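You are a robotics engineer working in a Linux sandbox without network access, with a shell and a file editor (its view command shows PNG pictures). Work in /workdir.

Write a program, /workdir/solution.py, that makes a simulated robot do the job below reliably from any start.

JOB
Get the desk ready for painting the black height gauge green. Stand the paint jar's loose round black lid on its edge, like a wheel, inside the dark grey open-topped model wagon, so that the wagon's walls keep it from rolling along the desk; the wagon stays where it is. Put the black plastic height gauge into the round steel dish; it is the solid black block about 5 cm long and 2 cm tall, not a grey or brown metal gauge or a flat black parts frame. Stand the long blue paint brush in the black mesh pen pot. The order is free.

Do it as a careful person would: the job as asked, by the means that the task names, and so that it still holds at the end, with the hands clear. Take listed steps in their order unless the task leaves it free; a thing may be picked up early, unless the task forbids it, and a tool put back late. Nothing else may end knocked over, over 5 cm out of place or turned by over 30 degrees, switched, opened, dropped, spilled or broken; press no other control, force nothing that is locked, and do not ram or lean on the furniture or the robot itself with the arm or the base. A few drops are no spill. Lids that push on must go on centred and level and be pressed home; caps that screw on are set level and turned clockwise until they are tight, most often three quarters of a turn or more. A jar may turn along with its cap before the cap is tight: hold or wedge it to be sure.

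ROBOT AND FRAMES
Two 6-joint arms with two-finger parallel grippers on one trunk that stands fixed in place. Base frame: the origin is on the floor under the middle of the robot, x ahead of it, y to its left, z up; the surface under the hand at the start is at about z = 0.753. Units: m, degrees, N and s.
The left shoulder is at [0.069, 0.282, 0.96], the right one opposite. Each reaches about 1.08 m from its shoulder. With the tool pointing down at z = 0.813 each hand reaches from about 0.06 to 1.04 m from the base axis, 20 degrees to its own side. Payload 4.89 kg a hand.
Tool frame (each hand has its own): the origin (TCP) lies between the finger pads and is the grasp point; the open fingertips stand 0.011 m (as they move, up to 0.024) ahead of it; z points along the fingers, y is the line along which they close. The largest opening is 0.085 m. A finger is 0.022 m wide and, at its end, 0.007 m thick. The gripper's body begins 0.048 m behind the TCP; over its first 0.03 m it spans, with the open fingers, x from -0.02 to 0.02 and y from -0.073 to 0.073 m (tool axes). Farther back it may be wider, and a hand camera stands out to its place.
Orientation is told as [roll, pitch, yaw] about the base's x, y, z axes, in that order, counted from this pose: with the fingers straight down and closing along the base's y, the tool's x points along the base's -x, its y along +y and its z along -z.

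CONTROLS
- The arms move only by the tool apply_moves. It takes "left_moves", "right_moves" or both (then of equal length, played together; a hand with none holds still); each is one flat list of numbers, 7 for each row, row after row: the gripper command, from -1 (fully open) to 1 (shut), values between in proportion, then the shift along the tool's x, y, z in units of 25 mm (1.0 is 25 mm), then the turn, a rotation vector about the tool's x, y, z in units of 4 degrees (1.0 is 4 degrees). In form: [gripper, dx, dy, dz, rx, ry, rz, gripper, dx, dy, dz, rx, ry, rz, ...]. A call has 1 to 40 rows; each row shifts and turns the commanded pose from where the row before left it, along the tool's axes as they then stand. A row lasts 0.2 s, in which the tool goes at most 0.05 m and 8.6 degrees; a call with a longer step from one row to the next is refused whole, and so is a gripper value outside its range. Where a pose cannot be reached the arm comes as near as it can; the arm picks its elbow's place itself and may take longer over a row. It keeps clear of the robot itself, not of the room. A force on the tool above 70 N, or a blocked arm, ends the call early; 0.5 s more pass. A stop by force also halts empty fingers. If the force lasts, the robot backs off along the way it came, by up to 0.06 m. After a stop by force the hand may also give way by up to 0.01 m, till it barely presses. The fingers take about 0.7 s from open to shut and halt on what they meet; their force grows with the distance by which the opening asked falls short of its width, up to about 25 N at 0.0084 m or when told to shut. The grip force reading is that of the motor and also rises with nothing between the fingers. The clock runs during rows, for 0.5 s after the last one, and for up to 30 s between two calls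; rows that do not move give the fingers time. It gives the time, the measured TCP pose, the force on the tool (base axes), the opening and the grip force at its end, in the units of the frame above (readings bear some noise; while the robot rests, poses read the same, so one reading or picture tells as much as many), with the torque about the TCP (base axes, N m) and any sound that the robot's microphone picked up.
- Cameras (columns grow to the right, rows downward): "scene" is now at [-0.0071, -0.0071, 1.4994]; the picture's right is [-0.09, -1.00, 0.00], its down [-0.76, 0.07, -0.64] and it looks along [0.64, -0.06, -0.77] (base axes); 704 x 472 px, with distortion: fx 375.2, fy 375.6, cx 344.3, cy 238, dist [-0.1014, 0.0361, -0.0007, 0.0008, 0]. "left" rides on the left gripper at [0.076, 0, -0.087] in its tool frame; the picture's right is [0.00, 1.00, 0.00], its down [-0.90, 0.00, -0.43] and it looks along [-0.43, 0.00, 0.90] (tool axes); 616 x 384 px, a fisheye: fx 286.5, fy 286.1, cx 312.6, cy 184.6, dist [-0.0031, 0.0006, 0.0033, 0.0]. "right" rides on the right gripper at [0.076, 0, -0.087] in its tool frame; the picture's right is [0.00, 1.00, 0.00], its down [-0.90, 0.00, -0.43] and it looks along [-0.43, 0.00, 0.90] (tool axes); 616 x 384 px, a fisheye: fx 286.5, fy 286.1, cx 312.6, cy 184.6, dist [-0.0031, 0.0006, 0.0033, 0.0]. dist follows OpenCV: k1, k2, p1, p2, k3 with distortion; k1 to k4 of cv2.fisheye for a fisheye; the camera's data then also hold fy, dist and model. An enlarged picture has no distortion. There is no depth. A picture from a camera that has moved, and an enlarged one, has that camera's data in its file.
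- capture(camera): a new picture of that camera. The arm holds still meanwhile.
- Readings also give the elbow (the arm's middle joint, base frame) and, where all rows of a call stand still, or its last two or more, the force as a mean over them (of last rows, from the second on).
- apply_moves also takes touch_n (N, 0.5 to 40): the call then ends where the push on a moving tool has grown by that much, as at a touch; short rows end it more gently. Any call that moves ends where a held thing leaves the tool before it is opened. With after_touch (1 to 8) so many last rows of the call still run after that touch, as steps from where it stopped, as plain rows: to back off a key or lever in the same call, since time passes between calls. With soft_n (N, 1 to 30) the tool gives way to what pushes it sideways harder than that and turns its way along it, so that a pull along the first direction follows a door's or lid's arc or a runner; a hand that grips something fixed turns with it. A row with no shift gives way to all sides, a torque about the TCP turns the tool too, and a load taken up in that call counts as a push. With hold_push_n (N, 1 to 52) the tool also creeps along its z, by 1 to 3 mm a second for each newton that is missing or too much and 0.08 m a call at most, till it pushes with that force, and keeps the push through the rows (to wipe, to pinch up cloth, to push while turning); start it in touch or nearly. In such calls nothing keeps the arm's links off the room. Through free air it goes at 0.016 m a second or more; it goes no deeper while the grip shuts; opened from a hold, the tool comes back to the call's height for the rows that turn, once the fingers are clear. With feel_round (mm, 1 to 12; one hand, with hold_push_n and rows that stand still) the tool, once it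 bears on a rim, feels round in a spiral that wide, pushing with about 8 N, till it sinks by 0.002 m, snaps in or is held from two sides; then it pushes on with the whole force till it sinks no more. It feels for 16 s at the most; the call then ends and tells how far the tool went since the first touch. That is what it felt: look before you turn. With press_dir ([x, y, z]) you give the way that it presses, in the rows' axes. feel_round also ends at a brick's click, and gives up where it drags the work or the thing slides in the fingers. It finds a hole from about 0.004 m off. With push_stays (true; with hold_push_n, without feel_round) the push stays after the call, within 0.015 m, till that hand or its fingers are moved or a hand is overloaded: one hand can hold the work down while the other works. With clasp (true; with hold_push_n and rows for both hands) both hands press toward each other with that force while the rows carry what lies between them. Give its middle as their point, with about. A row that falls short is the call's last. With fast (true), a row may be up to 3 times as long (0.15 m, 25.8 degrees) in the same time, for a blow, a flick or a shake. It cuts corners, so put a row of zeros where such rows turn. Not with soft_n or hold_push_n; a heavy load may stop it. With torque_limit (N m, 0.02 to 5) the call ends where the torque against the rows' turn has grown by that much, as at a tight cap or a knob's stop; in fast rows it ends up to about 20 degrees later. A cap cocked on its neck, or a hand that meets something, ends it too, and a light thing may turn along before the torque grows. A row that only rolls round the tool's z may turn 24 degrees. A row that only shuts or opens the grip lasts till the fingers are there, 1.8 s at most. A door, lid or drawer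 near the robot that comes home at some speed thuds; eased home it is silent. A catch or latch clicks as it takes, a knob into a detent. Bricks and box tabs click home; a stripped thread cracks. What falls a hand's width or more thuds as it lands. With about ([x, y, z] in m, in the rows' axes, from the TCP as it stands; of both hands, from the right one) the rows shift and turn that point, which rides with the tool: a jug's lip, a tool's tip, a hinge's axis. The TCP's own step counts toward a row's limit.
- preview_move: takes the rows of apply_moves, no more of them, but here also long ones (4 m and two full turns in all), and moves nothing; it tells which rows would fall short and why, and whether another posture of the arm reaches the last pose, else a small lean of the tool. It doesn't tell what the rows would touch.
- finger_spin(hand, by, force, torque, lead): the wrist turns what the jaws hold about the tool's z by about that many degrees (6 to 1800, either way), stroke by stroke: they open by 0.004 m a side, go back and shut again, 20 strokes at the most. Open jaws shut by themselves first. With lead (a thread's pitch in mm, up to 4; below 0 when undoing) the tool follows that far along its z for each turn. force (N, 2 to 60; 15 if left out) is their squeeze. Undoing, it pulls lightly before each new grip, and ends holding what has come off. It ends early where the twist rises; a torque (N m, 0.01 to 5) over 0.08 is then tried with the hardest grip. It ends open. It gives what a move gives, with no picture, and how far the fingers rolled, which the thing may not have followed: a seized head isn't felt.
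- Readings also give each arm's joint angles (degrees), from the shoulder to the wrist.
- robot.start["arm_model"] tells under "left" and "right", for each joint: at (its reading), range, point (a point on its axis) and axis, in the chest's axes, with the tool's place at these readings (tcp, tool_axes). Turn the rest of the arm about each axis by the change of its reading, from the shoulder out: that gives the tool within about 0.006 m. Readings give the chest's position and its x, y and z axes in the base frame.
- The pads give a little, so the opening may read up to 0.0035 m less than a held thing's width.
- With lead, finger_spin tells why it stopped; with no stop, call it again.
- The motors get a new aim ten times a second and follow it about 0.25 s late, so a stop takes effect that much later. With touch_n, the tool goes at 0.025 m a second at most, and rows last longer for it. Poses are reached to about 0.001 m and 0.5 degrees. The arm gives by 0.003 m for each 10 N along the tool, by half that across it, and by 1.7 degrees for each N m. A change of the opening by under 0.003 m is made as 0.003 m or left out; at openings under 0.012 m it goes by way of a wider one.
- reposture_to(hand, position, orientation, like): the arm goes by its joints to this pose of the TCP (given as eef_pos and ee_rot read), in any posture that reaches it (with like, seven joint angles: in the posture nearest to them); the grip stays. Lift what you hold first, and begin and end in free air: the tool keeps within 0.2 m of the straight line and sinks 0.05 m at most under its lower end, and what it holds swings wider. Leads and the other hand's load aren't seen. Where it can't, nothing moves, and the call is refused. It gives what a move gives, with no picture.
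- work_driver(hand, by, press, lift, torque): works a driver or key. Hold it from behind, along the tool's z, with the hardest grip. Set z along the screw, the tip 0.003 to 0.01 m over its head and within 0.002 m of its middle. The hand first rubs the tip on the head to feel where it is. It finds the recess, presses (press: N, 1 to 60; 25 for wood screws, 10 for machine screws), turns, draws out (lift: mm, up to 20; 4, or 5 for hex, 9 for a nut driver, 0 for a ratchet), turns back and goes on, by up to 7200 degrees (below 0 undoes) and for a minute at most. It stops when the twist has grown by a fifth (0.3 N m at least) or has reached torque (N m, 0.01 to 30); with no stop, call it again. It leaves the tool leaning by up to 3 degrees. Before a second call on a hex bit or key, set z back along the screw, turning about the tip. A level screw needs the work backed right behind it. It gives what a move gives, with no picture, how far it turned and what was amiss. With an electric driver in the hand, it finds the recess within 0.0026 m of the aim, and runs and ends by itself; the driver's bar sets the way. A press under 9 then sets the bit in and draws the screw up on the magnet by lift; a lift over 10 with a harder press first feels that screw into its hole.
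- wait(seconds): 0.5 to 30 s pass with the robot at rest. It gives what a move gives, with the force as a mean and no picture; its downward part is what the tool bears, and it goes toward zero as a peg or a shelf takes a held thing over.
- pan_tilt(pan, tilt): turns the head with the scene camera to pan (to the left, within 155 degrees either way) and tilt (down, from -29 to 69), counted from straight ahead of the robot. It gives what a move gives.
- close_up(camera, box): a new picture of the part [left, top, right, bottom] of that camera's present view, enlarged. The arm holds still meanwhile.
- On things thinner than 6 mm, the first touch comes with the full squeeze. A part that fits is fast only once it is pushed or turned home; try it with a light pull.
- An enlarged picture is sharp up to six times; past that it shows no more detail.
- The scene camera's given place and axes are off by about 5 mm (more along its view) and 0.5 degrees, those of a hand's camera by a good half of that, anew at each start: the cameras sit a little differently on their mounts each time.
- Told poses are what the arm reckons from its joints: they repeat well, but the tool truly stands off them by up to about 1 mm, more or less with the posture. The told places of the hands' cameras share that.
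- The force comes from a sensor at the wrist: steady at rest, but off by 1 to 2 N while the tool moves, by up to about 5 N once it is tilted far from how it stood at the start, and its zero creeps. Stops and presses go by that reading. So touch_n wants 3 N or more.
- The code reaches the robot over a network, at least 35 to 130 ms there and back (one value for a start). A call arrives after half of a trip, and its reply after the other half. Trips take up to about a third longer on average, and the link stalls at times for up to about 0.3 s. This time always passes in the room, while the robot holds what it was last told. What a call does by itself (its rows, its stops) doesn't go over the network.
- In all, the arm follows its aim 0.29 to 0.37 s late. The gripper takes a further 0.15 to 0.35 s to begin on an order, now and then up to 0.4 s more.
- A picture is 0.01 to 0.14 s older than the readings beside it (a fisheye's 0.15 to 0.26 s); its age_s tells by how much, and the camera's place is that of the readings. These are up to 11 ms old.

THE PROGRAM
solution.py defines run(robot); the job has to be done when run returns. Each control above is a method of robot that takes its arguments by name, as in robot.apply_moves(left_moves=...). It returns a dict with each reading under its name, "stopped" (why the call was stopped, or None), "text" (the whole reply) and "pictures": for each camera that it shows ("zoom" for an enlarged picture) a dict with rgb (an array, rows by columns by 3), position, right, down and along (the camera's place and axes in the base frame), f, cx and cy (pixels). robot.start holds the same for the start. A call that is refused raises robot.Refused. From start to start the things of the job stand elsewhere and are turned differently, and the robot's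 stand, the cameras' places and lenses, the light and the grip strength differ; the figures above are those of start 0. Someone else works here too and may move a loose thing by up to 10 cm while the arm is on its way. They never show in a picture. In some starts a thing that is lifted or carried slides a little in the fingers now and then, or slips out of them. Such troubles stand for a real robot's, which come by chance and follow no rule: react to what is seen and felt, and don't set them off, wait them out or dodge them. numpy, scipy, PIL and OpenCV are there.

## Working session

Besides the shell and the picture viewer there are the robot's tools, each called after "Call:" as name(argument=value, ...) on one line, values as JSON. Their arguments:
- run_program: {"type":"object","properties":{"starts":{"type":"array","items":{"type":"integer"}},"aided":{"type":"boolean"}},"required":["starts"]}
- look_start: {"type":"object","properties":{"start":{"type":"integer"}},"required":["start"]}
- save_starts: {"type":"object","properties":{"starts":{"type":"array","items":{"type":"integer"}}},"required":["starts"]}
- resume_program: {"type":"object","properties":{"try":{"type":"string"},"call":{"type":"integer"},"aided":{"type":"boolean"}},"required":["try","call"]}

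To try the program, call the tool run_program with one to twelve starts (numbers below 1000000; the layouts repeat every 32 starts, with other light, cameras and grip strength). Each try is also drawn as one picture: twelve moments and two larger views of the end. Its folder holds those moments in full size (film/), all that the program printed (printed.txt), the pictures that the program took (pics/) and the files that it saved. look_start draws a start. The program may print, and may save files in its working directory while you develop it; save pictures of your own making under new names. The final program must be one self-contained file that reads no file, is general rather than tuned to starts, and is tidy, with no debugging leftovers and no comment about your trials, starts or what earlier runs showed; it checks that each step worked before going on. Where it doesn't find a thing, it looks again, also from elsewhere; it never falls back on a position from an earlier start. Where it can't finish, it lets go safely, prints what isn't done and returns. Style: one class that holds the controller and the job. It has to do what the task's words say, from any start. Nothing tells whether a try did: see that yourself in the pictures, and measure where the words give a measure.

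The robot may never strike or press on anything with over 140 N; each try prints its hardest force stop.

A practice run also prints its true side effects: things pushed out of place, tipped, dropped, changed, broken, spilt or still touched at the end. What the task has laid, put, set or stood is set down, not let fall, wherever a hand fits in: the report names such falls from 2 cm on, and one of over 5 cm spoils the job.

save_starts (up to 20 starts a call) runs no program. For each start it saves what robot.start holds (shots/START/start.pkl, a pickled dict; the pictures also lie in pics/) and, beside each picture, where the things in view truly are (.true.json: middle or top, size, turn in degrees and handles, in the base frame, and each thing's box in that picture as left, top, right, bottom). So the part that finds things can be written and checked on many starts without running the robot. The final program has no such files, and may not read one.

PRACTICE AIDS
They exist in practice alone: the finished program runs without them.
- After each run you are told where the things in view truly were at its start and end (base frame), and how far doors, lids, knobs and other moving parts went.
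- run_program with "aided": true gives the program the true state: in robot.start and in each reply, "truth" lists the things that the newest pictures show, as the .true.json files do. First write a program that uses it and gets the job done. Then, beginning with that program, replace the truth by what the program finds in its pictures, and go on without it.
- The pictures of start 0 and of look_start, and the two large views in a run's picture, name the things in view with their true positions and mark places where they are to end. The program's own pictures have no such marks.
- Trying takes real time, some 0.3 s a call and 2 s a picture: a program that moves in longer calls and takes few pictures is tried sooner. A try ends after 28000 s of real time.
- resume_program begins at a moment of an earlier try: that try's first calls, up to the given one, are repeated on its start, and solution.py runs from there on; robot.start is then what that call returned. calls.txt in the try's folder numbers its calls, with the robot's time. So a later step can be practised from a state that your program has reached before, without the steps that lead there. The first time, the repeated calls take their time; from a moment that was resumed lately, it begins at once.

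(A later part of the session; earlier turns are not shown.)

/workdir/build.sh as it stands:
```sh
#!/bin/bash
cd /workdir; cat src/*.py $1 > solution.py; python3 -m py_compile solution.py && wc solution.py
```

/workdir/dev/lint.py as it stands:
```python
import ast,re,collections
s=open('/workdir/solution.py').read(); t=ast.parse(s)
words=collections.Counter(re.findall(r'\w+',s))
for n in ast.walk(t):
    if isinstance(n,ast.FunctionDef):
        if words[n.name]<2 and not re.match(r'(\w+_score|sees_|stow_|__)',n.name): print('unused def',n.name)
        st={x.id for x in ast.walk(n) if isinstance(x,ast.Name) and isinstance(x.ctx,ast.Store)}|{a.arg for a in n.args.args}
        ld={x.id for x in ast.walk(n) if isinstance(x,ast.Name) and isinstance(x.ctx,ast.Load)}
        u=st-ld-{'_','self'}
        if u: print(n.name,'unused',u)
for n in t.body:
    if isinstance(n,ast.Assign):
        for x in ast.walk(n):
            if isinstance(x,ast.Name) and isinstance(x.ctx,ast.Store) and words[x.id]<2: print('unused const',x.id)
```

```bash
cd /workdir; ./build.sh; awk 'length>120' solution.py; python3 dev/lint.py; wc -l solution.py; cat solution.py | sed -n 1,520p
```

```text
 1504  9817 82737 solution.py
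sees_lid_stowed unused {'row'}
1504 solution.py
"""Gets the desk ready for painting: lid into the wagon, gauge into the dish, brush into the pot.

The head camera surveys the desk and the hand cameras measure each thing just before it is
touched. Lengths are in metres and angles in radians, in the base frame unless noted.
A pose is a pair of the TCP's place and the matrix whose columns are the tool's axes.
A thing's place is its x, y and yaw. A ball is its x, y, z and radius.
"""
import itertools
from collections import namedtuple

import cv2
import numpy as np
from scipy import ndimage, optimize
from scipy.spatial.transform import Rotation

HANDS = ("left", "right")
SIDE = {"left": 1.0, "right": -1.0}
OTHER = {"left": "right", "right": "left"}
UP = np.array([0.0, 0.0, 1.0])
FINGERS_DOWN = np.diag([-1.0, 1.0, -1.0])
WIDEST, FINGER_WIDTH = 0.085, 0.022
ARM_REACH = 0.86

DESK = 0.750
MAT = DESK + 0.003
CLUTTER = DESK + 0.060
WORK_MIDDLE, WORK_REACH = np.array([0.62, 0.0, DESK]), np.array([0.33, 0.64])

LID_RADIUS, LID_THICKNESS = 0.016, 0.011
WAGON_LENGTH, WAGON_WIDTH, WAGON_FLOOR, WAGON_TOP = 0.084, 0.030, DESK + 0.015, DESK + 0.029
GAUGE_LENGTH, GAUGE_WIDTH, GAUGE_HEIGHT = 0.037, 0.014, 0.020
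DISH_RADIUS, DISH_FLOOR_RADIUS, DISH_FLOOR, DISH_TOP = 0.0745, 0.062, DESK + 0.014, DESK + 0.042
POT_RADIUS, POT_FLOOR, POT_TOP = 0.039, DESK + 0.007, DESK + 0.098
JAR_TOP = DESK + 0.040
BRUSH_LENGTH, BRUSH_HANDLE, BRUSH_RADIUS = 0.225, 0.166, 0.0045

# A thing shows its feature at height z and looks the same after a turn by its period (0: any turn).
# It stands on its floor, within its length, width and height. A match that scores under least is
# not that thing. The wheel is the lid when it stands on its edge.
Kind = namedtuple("Kind", "feature z period floor length width height least")
KINDS = {"wagon": Kind("solid", DESK + 0.020, np.pi, DESK, 0.104, 0.038, WAGON_TOP - DESK, 0.7),
         "pot": Kind("solid", POT_FLOOR, 0, DESK, 0.082, 0.082, POT_TOP - DESK, 0.55),
         "dish": Kind(None, DISH_FLOOR, 0, DESK, 0.152, 0.152, DISH_TOP - DESK, 0.7),
         "jar": Kind("green", JAR_TOP - 0.006, 0, DESK, 0.036, 0.036, JAR_TOP - DESK, 0.66),
         "lid": Kind("grey", DESK + LID_THICKNESS, 0, DESK, 0.034, 0.034, LID_THICKNESS, 0.72),
         "wheel": Kind("dark", DESK + LID_RADIUS, np.pi, DESK, 0.034, 0.014, 2 * LID_RADIUS, 0.64),
         "brush": Kind("blue", DESK + BRUSH_RADIUS, 2 * np.pi, DESK, BRUSH_LENGTH, 0.01, 0.01, 0.6),
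         "gauge": Kind("solid", MAT + 0.01, np.pi, MAT, 0.048, 0.022, GAUGE_HEIGHT, 0.65)}
LARGE, SMALL = ("wagon", "pot", "dish", "jar"), ("lid", "wheel", "gauge")
HOMES = {"lid": "wagon", "gauge": "dish", "brush": "pot"}
ATTEMPTS = 6

# The brush's slope, and the height of its handle's end and its distance from the pot's axis:
# carried level, turned up beside the pot, over the pot and standing in it.
BRUSH_STAGES = ((0.0, DESK + 0.06, 0.07), (1.2, POT_TOP + 0.02, 0.06),
                (1.33, POT_TOP + 0.022, 0.0), (1.33, POT_FLOOR, 0.0))

# The openings between which the fingers hold a thing properly, and the height of their tips on it.
# They stay above the wheel's middle, so that they can open above the wagon's walls.
Grip = namedtuple("Grip", "least most height")
GRIPS = {"lid": Grip(0.027, 0.036, 0.0007), "wheel": Grip(0.006, 0.016, LID_RADIUS + 0.002),
         "gauge": Grip(0.006, 0.026, 0.0007), "brush": Grip(0.002, 0.014, 0.0007)}

# What a hand holds, with balls that cover it in the tool's frame.
Load = namedtuple("Load", "name balls")


def ramp(values, low, high):
    """0 at low, 1 at high and level beyond them."""
    return np.clip((values - low) / (high - low), 0, 1)


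def turn(vector):
    """The rotation matrix of a rotation vector."""
    return cv2.Rodrigues(np.asarray(vector, float))[0]


def turn_between(first, second):
    """The rotation vector that takes the first axes to the second, in the first axes."""
    return Rotation.from_matrix(first.T @ second).as_rotvec()


def wrap(angle, period=2 * np.pi):
    return (angle + period / 2) % period - period / 2


def heading(yaw, slope=0.0):
    return np.array([np.cos(yaw) * np.cos(slope), np.sin(yaw) * np.cos(slope), np.sin(slope)])


def at(place, z):
    return np.array([place[0], place[1], z])


def apart(first, second):
    """The distance between two places on the desk."""
    return float(np.hypot(first[0] - second[0], first[1] - second[1]))


def side_of(place):
    return "left" if place[1] > 0 else "right"


def shifted(pose, shift):
    return pose[0] + shift, pose[1]


def alike(first, second, distance, angle):
    """Whether two poses differ by no more than that."""
    return np.linalg.norm(first[0] - second[0]) < distance and np.linalg.norm(turn_between(first[1], second[1])) < angle


def aside(first, second):
    """About how far a hand moves sideways from one pose to the other."""
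    return apart(first[0], second[0]) + 0.1 * np.linalg.norm(turn_between(first[1], second[1]))


def tool_axes(yaw, lean=(0.0, 0.0, 0.0)):
    """The fingers down, turned by yaw and then tilted by the level rotation vector lean."""
    return turn(lean) @ turn(yaw * UP) @ FINGERS_DOWN


def yaw_and_lean(axes):
    hinge = np.cross(-UP, axes[:, 2])
    sine = np.linalg.norm(hinge)
    lean = hinge * np.arctan2(sine, -axes[2, 2]) / max(sine, 1e-9)
    upright = turn(-lean) @ axes @ FINGERS_DOWN
    return np.arctan2(upright[1, 0], upright[0, 0]), lean


def fingertip(opening):
    """How far the fingertips stand ahead of the TCP; they swing forward as they shut."""
    return 0.0572 * np.sqrt(1 - (opening / 0.1143 - 0.094) ** 2) - 0.0327


def touching(point, axes, opening):
    """The pose in which the fingertips, at that opening, just touch a level surface at a point."""
    return point - fingertip(opening) * axes[:, 2] + FINGER_WIDTH / 2 * abs(axes[2, 0]) * UP, axes


def project(view, points):
    """The pixels of points in a picture without distortion."""
    local = (np.asarray(points) - view["position"]) @ view["axes"]
    return view["f"] * local[..., :2] / np.maximum(local[..., 2:], 1e-3) + view["centre"]


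def cast(view, pixels, z):
    """The points at height z that these pixels show."""
    flat = (np.asarray(pixels, float) - view["centre"]) / view["f"]
    rays = np.concatenate([flat, np.ones_like(flat[..., :1])], -1) @ view["axes"].T
    return view["position"] + rays * (z - view["position"][2]) / rays[..., 2:]


def reframed(view, origin, axes=np.eye(3)):
    """The same view, told in the frame with that origin and those axes."""
    return {**view, "position": (view["position"] - origin) @ axes, "axes": axes.T @ view["axes"]}


def circle(centre, radius, count=48):
    angles = np.arange(count) * 2 * np.pi / count
    return np.asarray(centre) + radius * np.stack([np.cos(angles), np.sin(angles), 0 * angles], 1)


def hoop(centre, radius, thickness):
    """Balls in a level circle."""
    return np.column_stack([circle(centre, radius, 64), np.full(64, thickness)])


def lattice(centre, reach, step, z):
    """Evenly spaced points at height z, within reach of a centre along x and y."""
    spans = [middle + step * np.arange(-int(span / step), int(span / step) + 1)
             for middle, span in zip(centre, np.broadcast_to(reach, 2))]
    return np.stack(np.meshgrid(*spans, [z]), -1).reshape(-1, 3)


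def beads(first, last, radius):
    """Balls in a row that cover a rod."""
    count = 1 + int(np.ceil(np.linalg.norm(np.subtract(last, first)) / max(radius, 0.008)))
    return np.column_stack([np.linspace(first, last, count), np.full(count, radius)])


def lid_rests():
    """The ways in which the lid can rest in the wagon, on its edge and fallen over.
    Each is its middle and its axle in the wagon's frame."""
    upright = [[0, y, WAGON_FLOOR + LID_RADIUS, *heading(np.pi / 2 + yaw)]
               for y in np.linspace(-0.008, 0.008, 17) for yaw in np.linspace(-0.5, 0.5, 11)]
    fallen = [[0, 0, WAGON_TOP + LID_THICKNESS / 2, *heading(np.pi / 2, 1.55)]]
    for tilt, side, play in itertools.product((0.56, 0.8), (-1, 1), (0.0, 0.001, 0.002)):
        foot = [0, side * (WAGON_WIDTH / 2 - play - (WAGON_TOP - WAGON_FLOOR) / np.tan(tilt)), WAGON_FLOOR]
        axle = heading(side * np.pi / 2, tilt + np.pi / 2)
        fallen.append([*(foot + LID_RADIUS * heading(side * np.pi / 2, tilt) + LID_THICKNESS / 2 * axle), *axle])
    return np.array(upright), np.array(fallen)


class DeskJob:
    """The controller of the two arms and the three cameras, and the job that they do."""

    def __init__(self, robot):
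        self.robot = robot
        self.state = robot.start
        self.first_pose = {hand: self.pose(hand) for hand in HANDS}
        self.opening = {hand: WIDEST for hand in HANDS}
        self.load = {hand: None for hand in HANDS}
        self.mount_error = {camera: np.zeros(6) for camera in HANDS + ("scene",)}
        self.head_view = robot.start["pictures"]["scene"]
        self.places = {}
        self.covers = {}
        self.slopes = dict.fromkeys(KINDS, 0.0)
        self.front = WORK_MIDDLE[0] - WORK_REACH[0]
        self.misses = {name: [] for name in KINDS}
        self.tries = dict.fromkeys(HOMES, 0)
        self.stowed = set()
        self.tiles = {}

    # ---------------------------------------------------------------- the arms' geometry

    def pose(self, hand):
        angles = Rotation.from_euler("xyz", self.state[hand + "_ee_rot"], degrees=True)
        return np.array(self.state[hand + "_eef_pos"]), angles.as_matrix() @ FINGERS_DOWN

    def joints(self, hand):
        return np.radians(self.state[hand + "_joint angles"])

    def chain(self, hand, joints):
        """The tool's pose at these joint angles, and a point and the axis of each joint."""
        model = self.robot.start["arm_model"][hand]
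        axes = np.array(self.robot.start["chest axes"]).T
        shift = np.array(self.robot.start["chest position"])
        points, hinges = [], []
        for point, axis, angle in zip(model["point"], model["axis"], joints - np.radians(model["at"])):
            points.append(axes @ point + shift)
            hinges.append(axes @ axis)
            swing = turn(hinges[-1] * angle)
            axes, shift = swing @ axes, swing @ (shift - points[-1]) + points[-1]
        pose = axes @ model["tcp"] + shift, axes @ np.array(model["tool_axes"]).T
        return pose, np.array(points), np.array(hinges)

    def stretch(self, hand, place):
        """How far a place on the desk is from the upright axis about which an arm swings."""
        return apart(place, self.chain(hand, self.joints(hand))[1][0])

    def hand_for(self, name, wanted):
        """The wanted hand, unless a thing is beyond its easy reach and nearer to the other one."""
        return min(wanted, OTHER[wanted], key=lambda hand: max(self.stretch(hand, self.places[name]), ARM_REACH))

    def follow(self, hand, joints, pose):
        """The joint angles next to the given ones that reach a pose, or None."""
        limits = np.radians(self.robot.start["arm_model"][hand]["range"])
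        moving = limits[:, 1] > limits[:, 0]
        solved = joints.copy()
        for _ in range(10):
            (place, axes), points, hinges = self.chain(hand, solved)
            error = np.concatenate([pose[0] - place, 0.3 * axes @ turn_between(axes, pose[1])])
            if np.linalg.norm(error) < 1e-3:
                room = np.minimum(solved - limits[:, 0], limits[:, 1] - solved)[moving]
                smooth = np.abs(solved - joints).max() < 0.6
                return solved if smooth and room.min() > 0.05 and abs(np.sin(solved[5])) > 0.2 else None
            jacobian = np.vstack([np.cross(hinges, place - points).T, 0.3 * hinges.T])
            solved += jacobian.T @ np.linalg.solve(jacobian @ jacobian.T + 1e-5 * np.eye(6), error)
        return None

    @staticmethod
    def hand_balls(pose, opening, load=None):
        """Balls (x, y, z, radius) that cover the fingers with their load, and the rest of the hand."""
        tip, half = fingertip(opening), opening / 2
        knuckle = np.array([0, half + 0.026, tip - 0.051, 0.015])
        corner = np.array([0, 0.056 + 0.07 * opening, -0.064 - 0.28 * opening, 0.015])
        finger = np.array([[x, half + 0.0035, tip - back, 0.0045] for x in (-0.007, 0.007) for back in (0.0045, 0.018)]
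                          + [[0, half + 0.011, tip - 0.03, 0.012], knuckle, (knuckle + corner) / 2, corner])
        fingers = np.vstack([finger, finger * [1, -1, 1, 1]] + ([load.balls] if load else []))
        body = np.array([[0, 0, -0.078, 0.034], [0, 0, -0.11, 0.04], [0, 0, -0.15, 0.042], [0, 0, -0.19, 0.046],
                         [0, 0, -0.245, 0.064], [0.05, 0, -0.125, 0.025], [0.08, 0, -0.102, 0.028]])
        return [np.column_stack([pose[0] + part[:, :3] @ pose[1].T, part[:, 3]]) for part in (fingers, body)]

    def arm_balls(self, hand, joints):
        """Balls that cover the forearm and the wrist."""
        (place, axes), points, _ = self.chain(hand, joints)
        elbow, first, second, third = points[3], points[4], points[5], place - 0.242 * axes[:, 2]
        forearm = [[*(elbow + share * (first - elbow)), 0.058] for share in np.linspace(0, 0.85, 7)]
        return np.array(forearm + [[*first, 0.064], [*(first + second) / 2, 0.05], [*second, 0.064],
                                   [*(second + third) / 2, 0.05]])

    def whole_arm(self, hand, loaded=True):
        parts = self.hand_balls(self.pose(hand), self.state[hand + "_opening"], self.load[hand] if loaded else None)
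        return np.vstack(parts + [self.arm_balls(hand, self.joints(hand))])

    def posts(self, ignore=()):
        """Upright cylinders (x, y, top, radius) that cover the things found so far."""
        posts = [post for name, cover in self.covers.items() if name not in ignore for post in cover]
        return np.array(posts).reshape(-1, 4)

    @staticmethod
    def gap(fingers, body, posts, others=None):
        """The least clearance of these balls; the body also keeps above the desk's low clutter."""
        balls = np.vstack([fingers, body])
        gaps = [(body[:, 2] - body[:, 3]).min() - CLUTTER + 0.01]
        if len(posts):
            beside = np.linalg.norm(balls[:, None, :2] - posts[:, :2], axis=2) - posts[:, 3]
            above = balls[:, None, 2] - posts[:, 2]
            gaps.append((np.hypot(np.maximum(beside, 0), np.maximum(above, 0)) - balls[:, 3:]).min())
        if others is not None:
            between = np.linalg.norm(balls[:, None, :3] - others[:, :3], axis=2)
            gaps.append((between - balls[:, 3:] - others[:, 3]).min())
        return min(gaps)

    # ---------------------------------------------------------------- paths

    @staticmethod
    def path(start, goal, step, long_way=False, about=np.zeros(3)):
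        """Poses, one a row, that ease from start to goal; the tool point about goes straight."""
        (yaw, lean), (last_yaw, last_lean) = yaw_and_lean(start[1]), yaw_and_lean(goal[1])
        twist = wrap(last_yaw - yaw)
        if long_way:
            twist -= np.copysign(2 * np.pi, twist)
        first, last = start[0] + start[1] @ about, goal[0] + goal[1] @ about
        angle = np.hypot(twist, 1.15 * np.linalg.norm(last_lean - lean))
        length = np.linalg.norm(last - first) + angle * np.linalg.norm(about)
        count = int(np.ceil(max(length / step, angle / np.radians(7.0), 1e-6)))
        count += count > 1 and step > 0.004
        speeds = np.ones(count)
        if step > 0.004:
            speeds[[0, -1]] = 0.5
        poses = []
        for share in np.cumsum(speeds) / speeds.sum():
            axes = tool_axes(yaw + share * twist, lean + share * (last_lean - lean))
            poses.append((first + share * (last - first) - axes @ about, axes))
        return poses

    def trace(self, hand, joints, poses):
        """The joint angles along these poses, or None where the arm cannot follow."""
        track = []
        for pose in poses:
            joints = self.follow(hand, joints, pose)
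            if joints is None:
                return None
            track.append(joints)
        return track

    def route(self, hand, waypoints, step, start=None, about=np.zeros(3)):
        """Poses and joint angles through the waypoints, turning the way that the wrist allows."""
        pose, joints = start or (self.pose(hand), self.joints(hand))
        poses, track = [], []
        for waypoint in waypoints:
            for long_way in (False, True):
                leg = self.path(pose, waypoint, step, long_way, about)
                angles = self.trace(hand, joints, leg)
                if angles is not None:
                    break
            else:
                return None
            poses, track, pose, joints = poses + leg, track + angles, waypoint, angles[-1]
        return poses, track

    def route_gaps(self, hand, route, opening, load, ignore=()):
        """The clearance at each pose of a route, from the things and from the other arm."""
        posts, others = self.posts(ignore), self.whole_arm(OTHER[hand])
        gaps = []
        for pose, joints in zip(*route):
            fingers, body = self.hand_balls(pose, opening, load)
            gaps.append(self.gap(fingers, np.vstack([body, self.arm_balls(hand, joints)]), posts, others))
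        return np.array(gaps)

    def clear_route(self, hand, goal, ignore=(), about=np.zeros(3)):
        """The lowest route to a pose that keeps clear of everything, or None.
        Only straight above its two ends may it be as tight as they are."""
        place, axes = start = self.pose(hand)
        opening, load = self.opening[hand], self.load[hand]
        here = self.route_gaps(hand, ([start], [self.joints(hand)]), opening, load, ignore)[0]
        first, last = (place + axes @ about)[2], (goal[0] + goal[1] @ about)[2]
        options = [[goal]] + [[shifted(start, (z - first) * UP), shifted(goal, (z - last) * UP), goal]
                              for z in max(first, last) + np.array([0.0, 0.015, 0.03, 0.06, 0.1, 0.15, 0.22])]
        for waypoints in options:
            route = self.route(hand, waypoints, 0.025 if load else 0.045, about=about)
            if route is None:
                continue
            gaps = self.route_gaps(hand, route, opening, load, ignore)
            needed = [min(0.015, here - 0.002 + 0.3 * aside(pose, start), gaps[-1] - 0.002 + 0.3 * aside(pose, goal))
                      for pose in route[0]]
            if gaps[-1] > 0.003 and (gaps > needed).all() and self.reaches(hand, route[0]):
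                return route
        return None

    def reaches(self, hand, poses):
        """Whether the robot itself says that the arm can follow these poses."""
        poses = poses[::-1][::int(np.ceil(len(poses) / 40))][::-1]
        return f"{hand} hand would fall short" not in self.robot.preview_move(**self.moves(hand, poses))

    # ---------------------------------------------------------------- moving

    def moves(self, hand, poses):
        """The robot's argument that takes a hand through these poses, one row each."""
        command = float(np.clip(1 - 2 * self.opening[hand] / WIDEST, -1, 1))
        rows, (place, axes) = [], self.pose(hand)
        for next_place, next_axes in poses:
            shift = axes.T @ (next_place - place) / 0.025
            rows += [command, *shift.tolist(), *(np.degrees(turn_between(axes, next_axes)) / 4).tolist()]
            place, axes = next_place, next_axes
        return {hand + "_moves": rows}

    def play(self, hand, poses, **options):
        """Runs the poses and returns why the robot stopped early, or None."""
        self.tiles.clear()
        for first in range(0, max(len(poses) - 1, 1), 39):
            self.state = self.robot.apply_moves(**self.moves(hand, poses[first:first + 40]), **options)
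            if self.state["stopped"]:
                return self.state["stopped"]
        return None

    def drive(self, hand, poses, **options):
        """Runs the poses to their end, lets the arm settle and checks that it arrived."""
        stopped = self.play(hand, poses + poses[-1:] * 2, **options)
        if stopped:
            raise RuntimeError(f"the {hand} hand stopped: {stopped}")
        if not alike(self.pose(hand), poses[-1], 0.006, 0.05):
            raise RuntimeError(f"the {hand} hand fell short of its pose")

    def move(self, hand, goal, step=0.012, **options):
        self.drive(hand, self.path(self.pose(hand), goal, step), **options)

    def travel(self, hand, *goals, ignore=(), about=np.zeros(3)):
        """Goes by a clear route to the first of these poses that has one."""
        for goal in goals:
            route = self.clear_route(hand, goal, ignore, about)
            if route is not None:
                self.drive(hand, route[0])
                return goal
        raise RuntimeError(f"the {hand} hand has no clear way")

    def feel(self, hand, goal, slack, step=0.001):
        """Goes slowly toward a pose until it touches something, and tells how far short it stopped.
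        A touch more than slack short of the pose counts only if it comes twice at the same place."""
        short = np.inf
        while True:
            stopped = self.play(hand, self.path(self.pose(hand), goal, step), touch_n=3.0)
            before, short = short, np.linalg.norm(self.pose(hand)[0] - goal[0])
            if not stopped or short < slack or before - short < 0.002:
                return short

    def grip(self, hand, opening):
        """Drives the fingers to an opening and returns the one that they reached."""
        if opening != self.opening[hand]:
            self.opening[hand] = opening
            self.play(hand, [self.pose(hand)])
        return self.state[hand + "_opening"]

    def park(self, hand):
        """Raises a hand out of the head camera's view and out of the other hand's way."""
        goal = np.array([0.42, 0.40 * SIDE[hand], 1.2]), FINGERS_DOWN
        if np.linalg.norm(self.pose(hand)[0] - goal[0]) < 0.02:
            return
        route = self.clear_route(hand, goal)
        if route:
            self.drive(hand, route[0])
        else:
            place, axes = self.pose(hand)
            self.play(hand, self.path((place, axes), (at(place, goal[0][2]), axes), 0.02), touch_n=10.0)
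            if self.pose(hand)[0][2] < DESK + 0.3:
                raise RuntimeError(f"the {hand} hand cannot be raised")
            self.state = self.robot.reposture_to(hand=hand, position=goal[0].tolist(), orientation=[0, 0, 0],
                                                 like=list(self.robot.start[hand + "_joint angles"]))

    # ---------------------------------------------------------------- cameras

    def placed(self, picture, error):
        """A picture's camera, moved by the error of its mount (a shift and a turn in its own axes)."""
        axes = np.column_stack([picture["right"], picture["down"], picture["along"]])
        return {"position": picture["position"] + axes @ error[:3], "axes": axes @ turn(error[3:]),
                "f": picture["f"], "centre": np.array([picture["cx"], picture["cy"]]), "rgb": picture["rgb"]}

    def live_pixels(self, camera, points):
        """Where points lie in a camera's present, distorted view, and the size of that view."""
        lens = self.robot.start["pictures"][camera]
        if camera in HANDS:
            (place, axes), (first_place, first_axes) = self.pose(camera), self.first_pose[camera]
            points = first_place + (points - place) @ axes @ first_axes.T
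        view = self.placed(lens if camera in HANDS else self.head_view, np.zeros(6))
        local = (points - view["position"]) @ view["axes"]
        off_axis = np.maximum(np.linalg.norm(local[:, :2], axis=1, keepdims=True), 1e-9)
        angle = np.minimum(np.arctan2(off_axis, local[:, 2:]), 1.0)
        radius = angle if lens.get("model") == "fisheye" else np.tan(angle)
        radius = radius * (1 + lens["dist"][0] * radius ** 2 + lens["dist"][1] * radius ** 4)
        return lens["f"] * radius * local[:, :2] / off_axis + [lens["cx"], lens["cy"]], lens["rgb"].shape[1::-1]

    def picture(self, camera, points):
        """An enlarged picture, as the robot gives it, of the part of the view that holds these points."""
        pixels, size = self.live_pixels(camera, np.asarray(points))
        low = np.clip(pixels.min(0), 0, np.array(size) - 40)
        high = np.clip(pixels.max(0), low + 40, size)
        box = [int(value) for value in (*low, *high)]
        return self.robot.close_up(camera=camera, box=box)["pictures"]["zoom"]

    def view(self, camera, points):
        """An enlarged view of these points, with its maps of features."""
        view = self.placed(self.picture(camera, points), self.mount_error[camera])
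        arms = np.vstack([self.whole_arm(hand, loaded=False) for hand in HANDS])
        return self.masked({**view, "maps": self.features(view, np.mean(points, 0))}, arms)

    def aim_head(self, point):
        """Turns the head to a point unless that is near the middle of its view already."""
        ray = point - self.head_view["position"]
        if ray @ self.head_view["along"] < np.cos(0.12) * np.linalg.norm(ray):
            pan, tilt = np.degrees([np.arctan2(ray[1], ray[0]), np.arctan2(-ray[2], np.hypot(*ray[:2]))])
            self.robot.pan_tilt(pan=float(pan), tilt=float(min(tilt, 68)))
            self.state = self.robot.wait(seconds=0.5)
            self.head_view = self.robot.capture(camera="scene")["pictures"]["scene"]

    # ---------------------------------------------------------------- the cameras' mounts

    @staticmethod
    def overhead(view, centre, reach, z, scale):
        """A view as seen from straight above on the plane z: the picture, what of it is valid,
        and the place of its first pixel. Its columns run along x and its rows along y."""
        size = np.ceil(2 * np.broadcast_to(reach, 2) / scale).astype(int)
        origin = at(np.asarray(centre)[:2] - (size - 1) * scale / 2, z)
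        plane = np.column_stack([[scale, 0, 0], [0, scale, 0], origin - view["position"]])
        lens = np.array([[view["f"], 0, view["centre"][0]], [0, view["f"], view["centre"][1]], [0, 0, 1]])
        mapping, flags = lens @ view["axes"].T @ plane, cv2.INTER_LINEAR | cv2.WARP_INVERSE_MAP
        shrink = view["f"] * scale / np.linalg.norm(at(centre, z) - view["position"])
        rgb = cv2.GaussianBlur(view["rgb"].astype(np.float32), (0, 0), max(0.4 * shrink, 0.5))
        picture = cv2.warpPerspective(rgb, mapping, tuple(size), flags=flags, borderMode=cv2.BORDER_REPLICATE)
```

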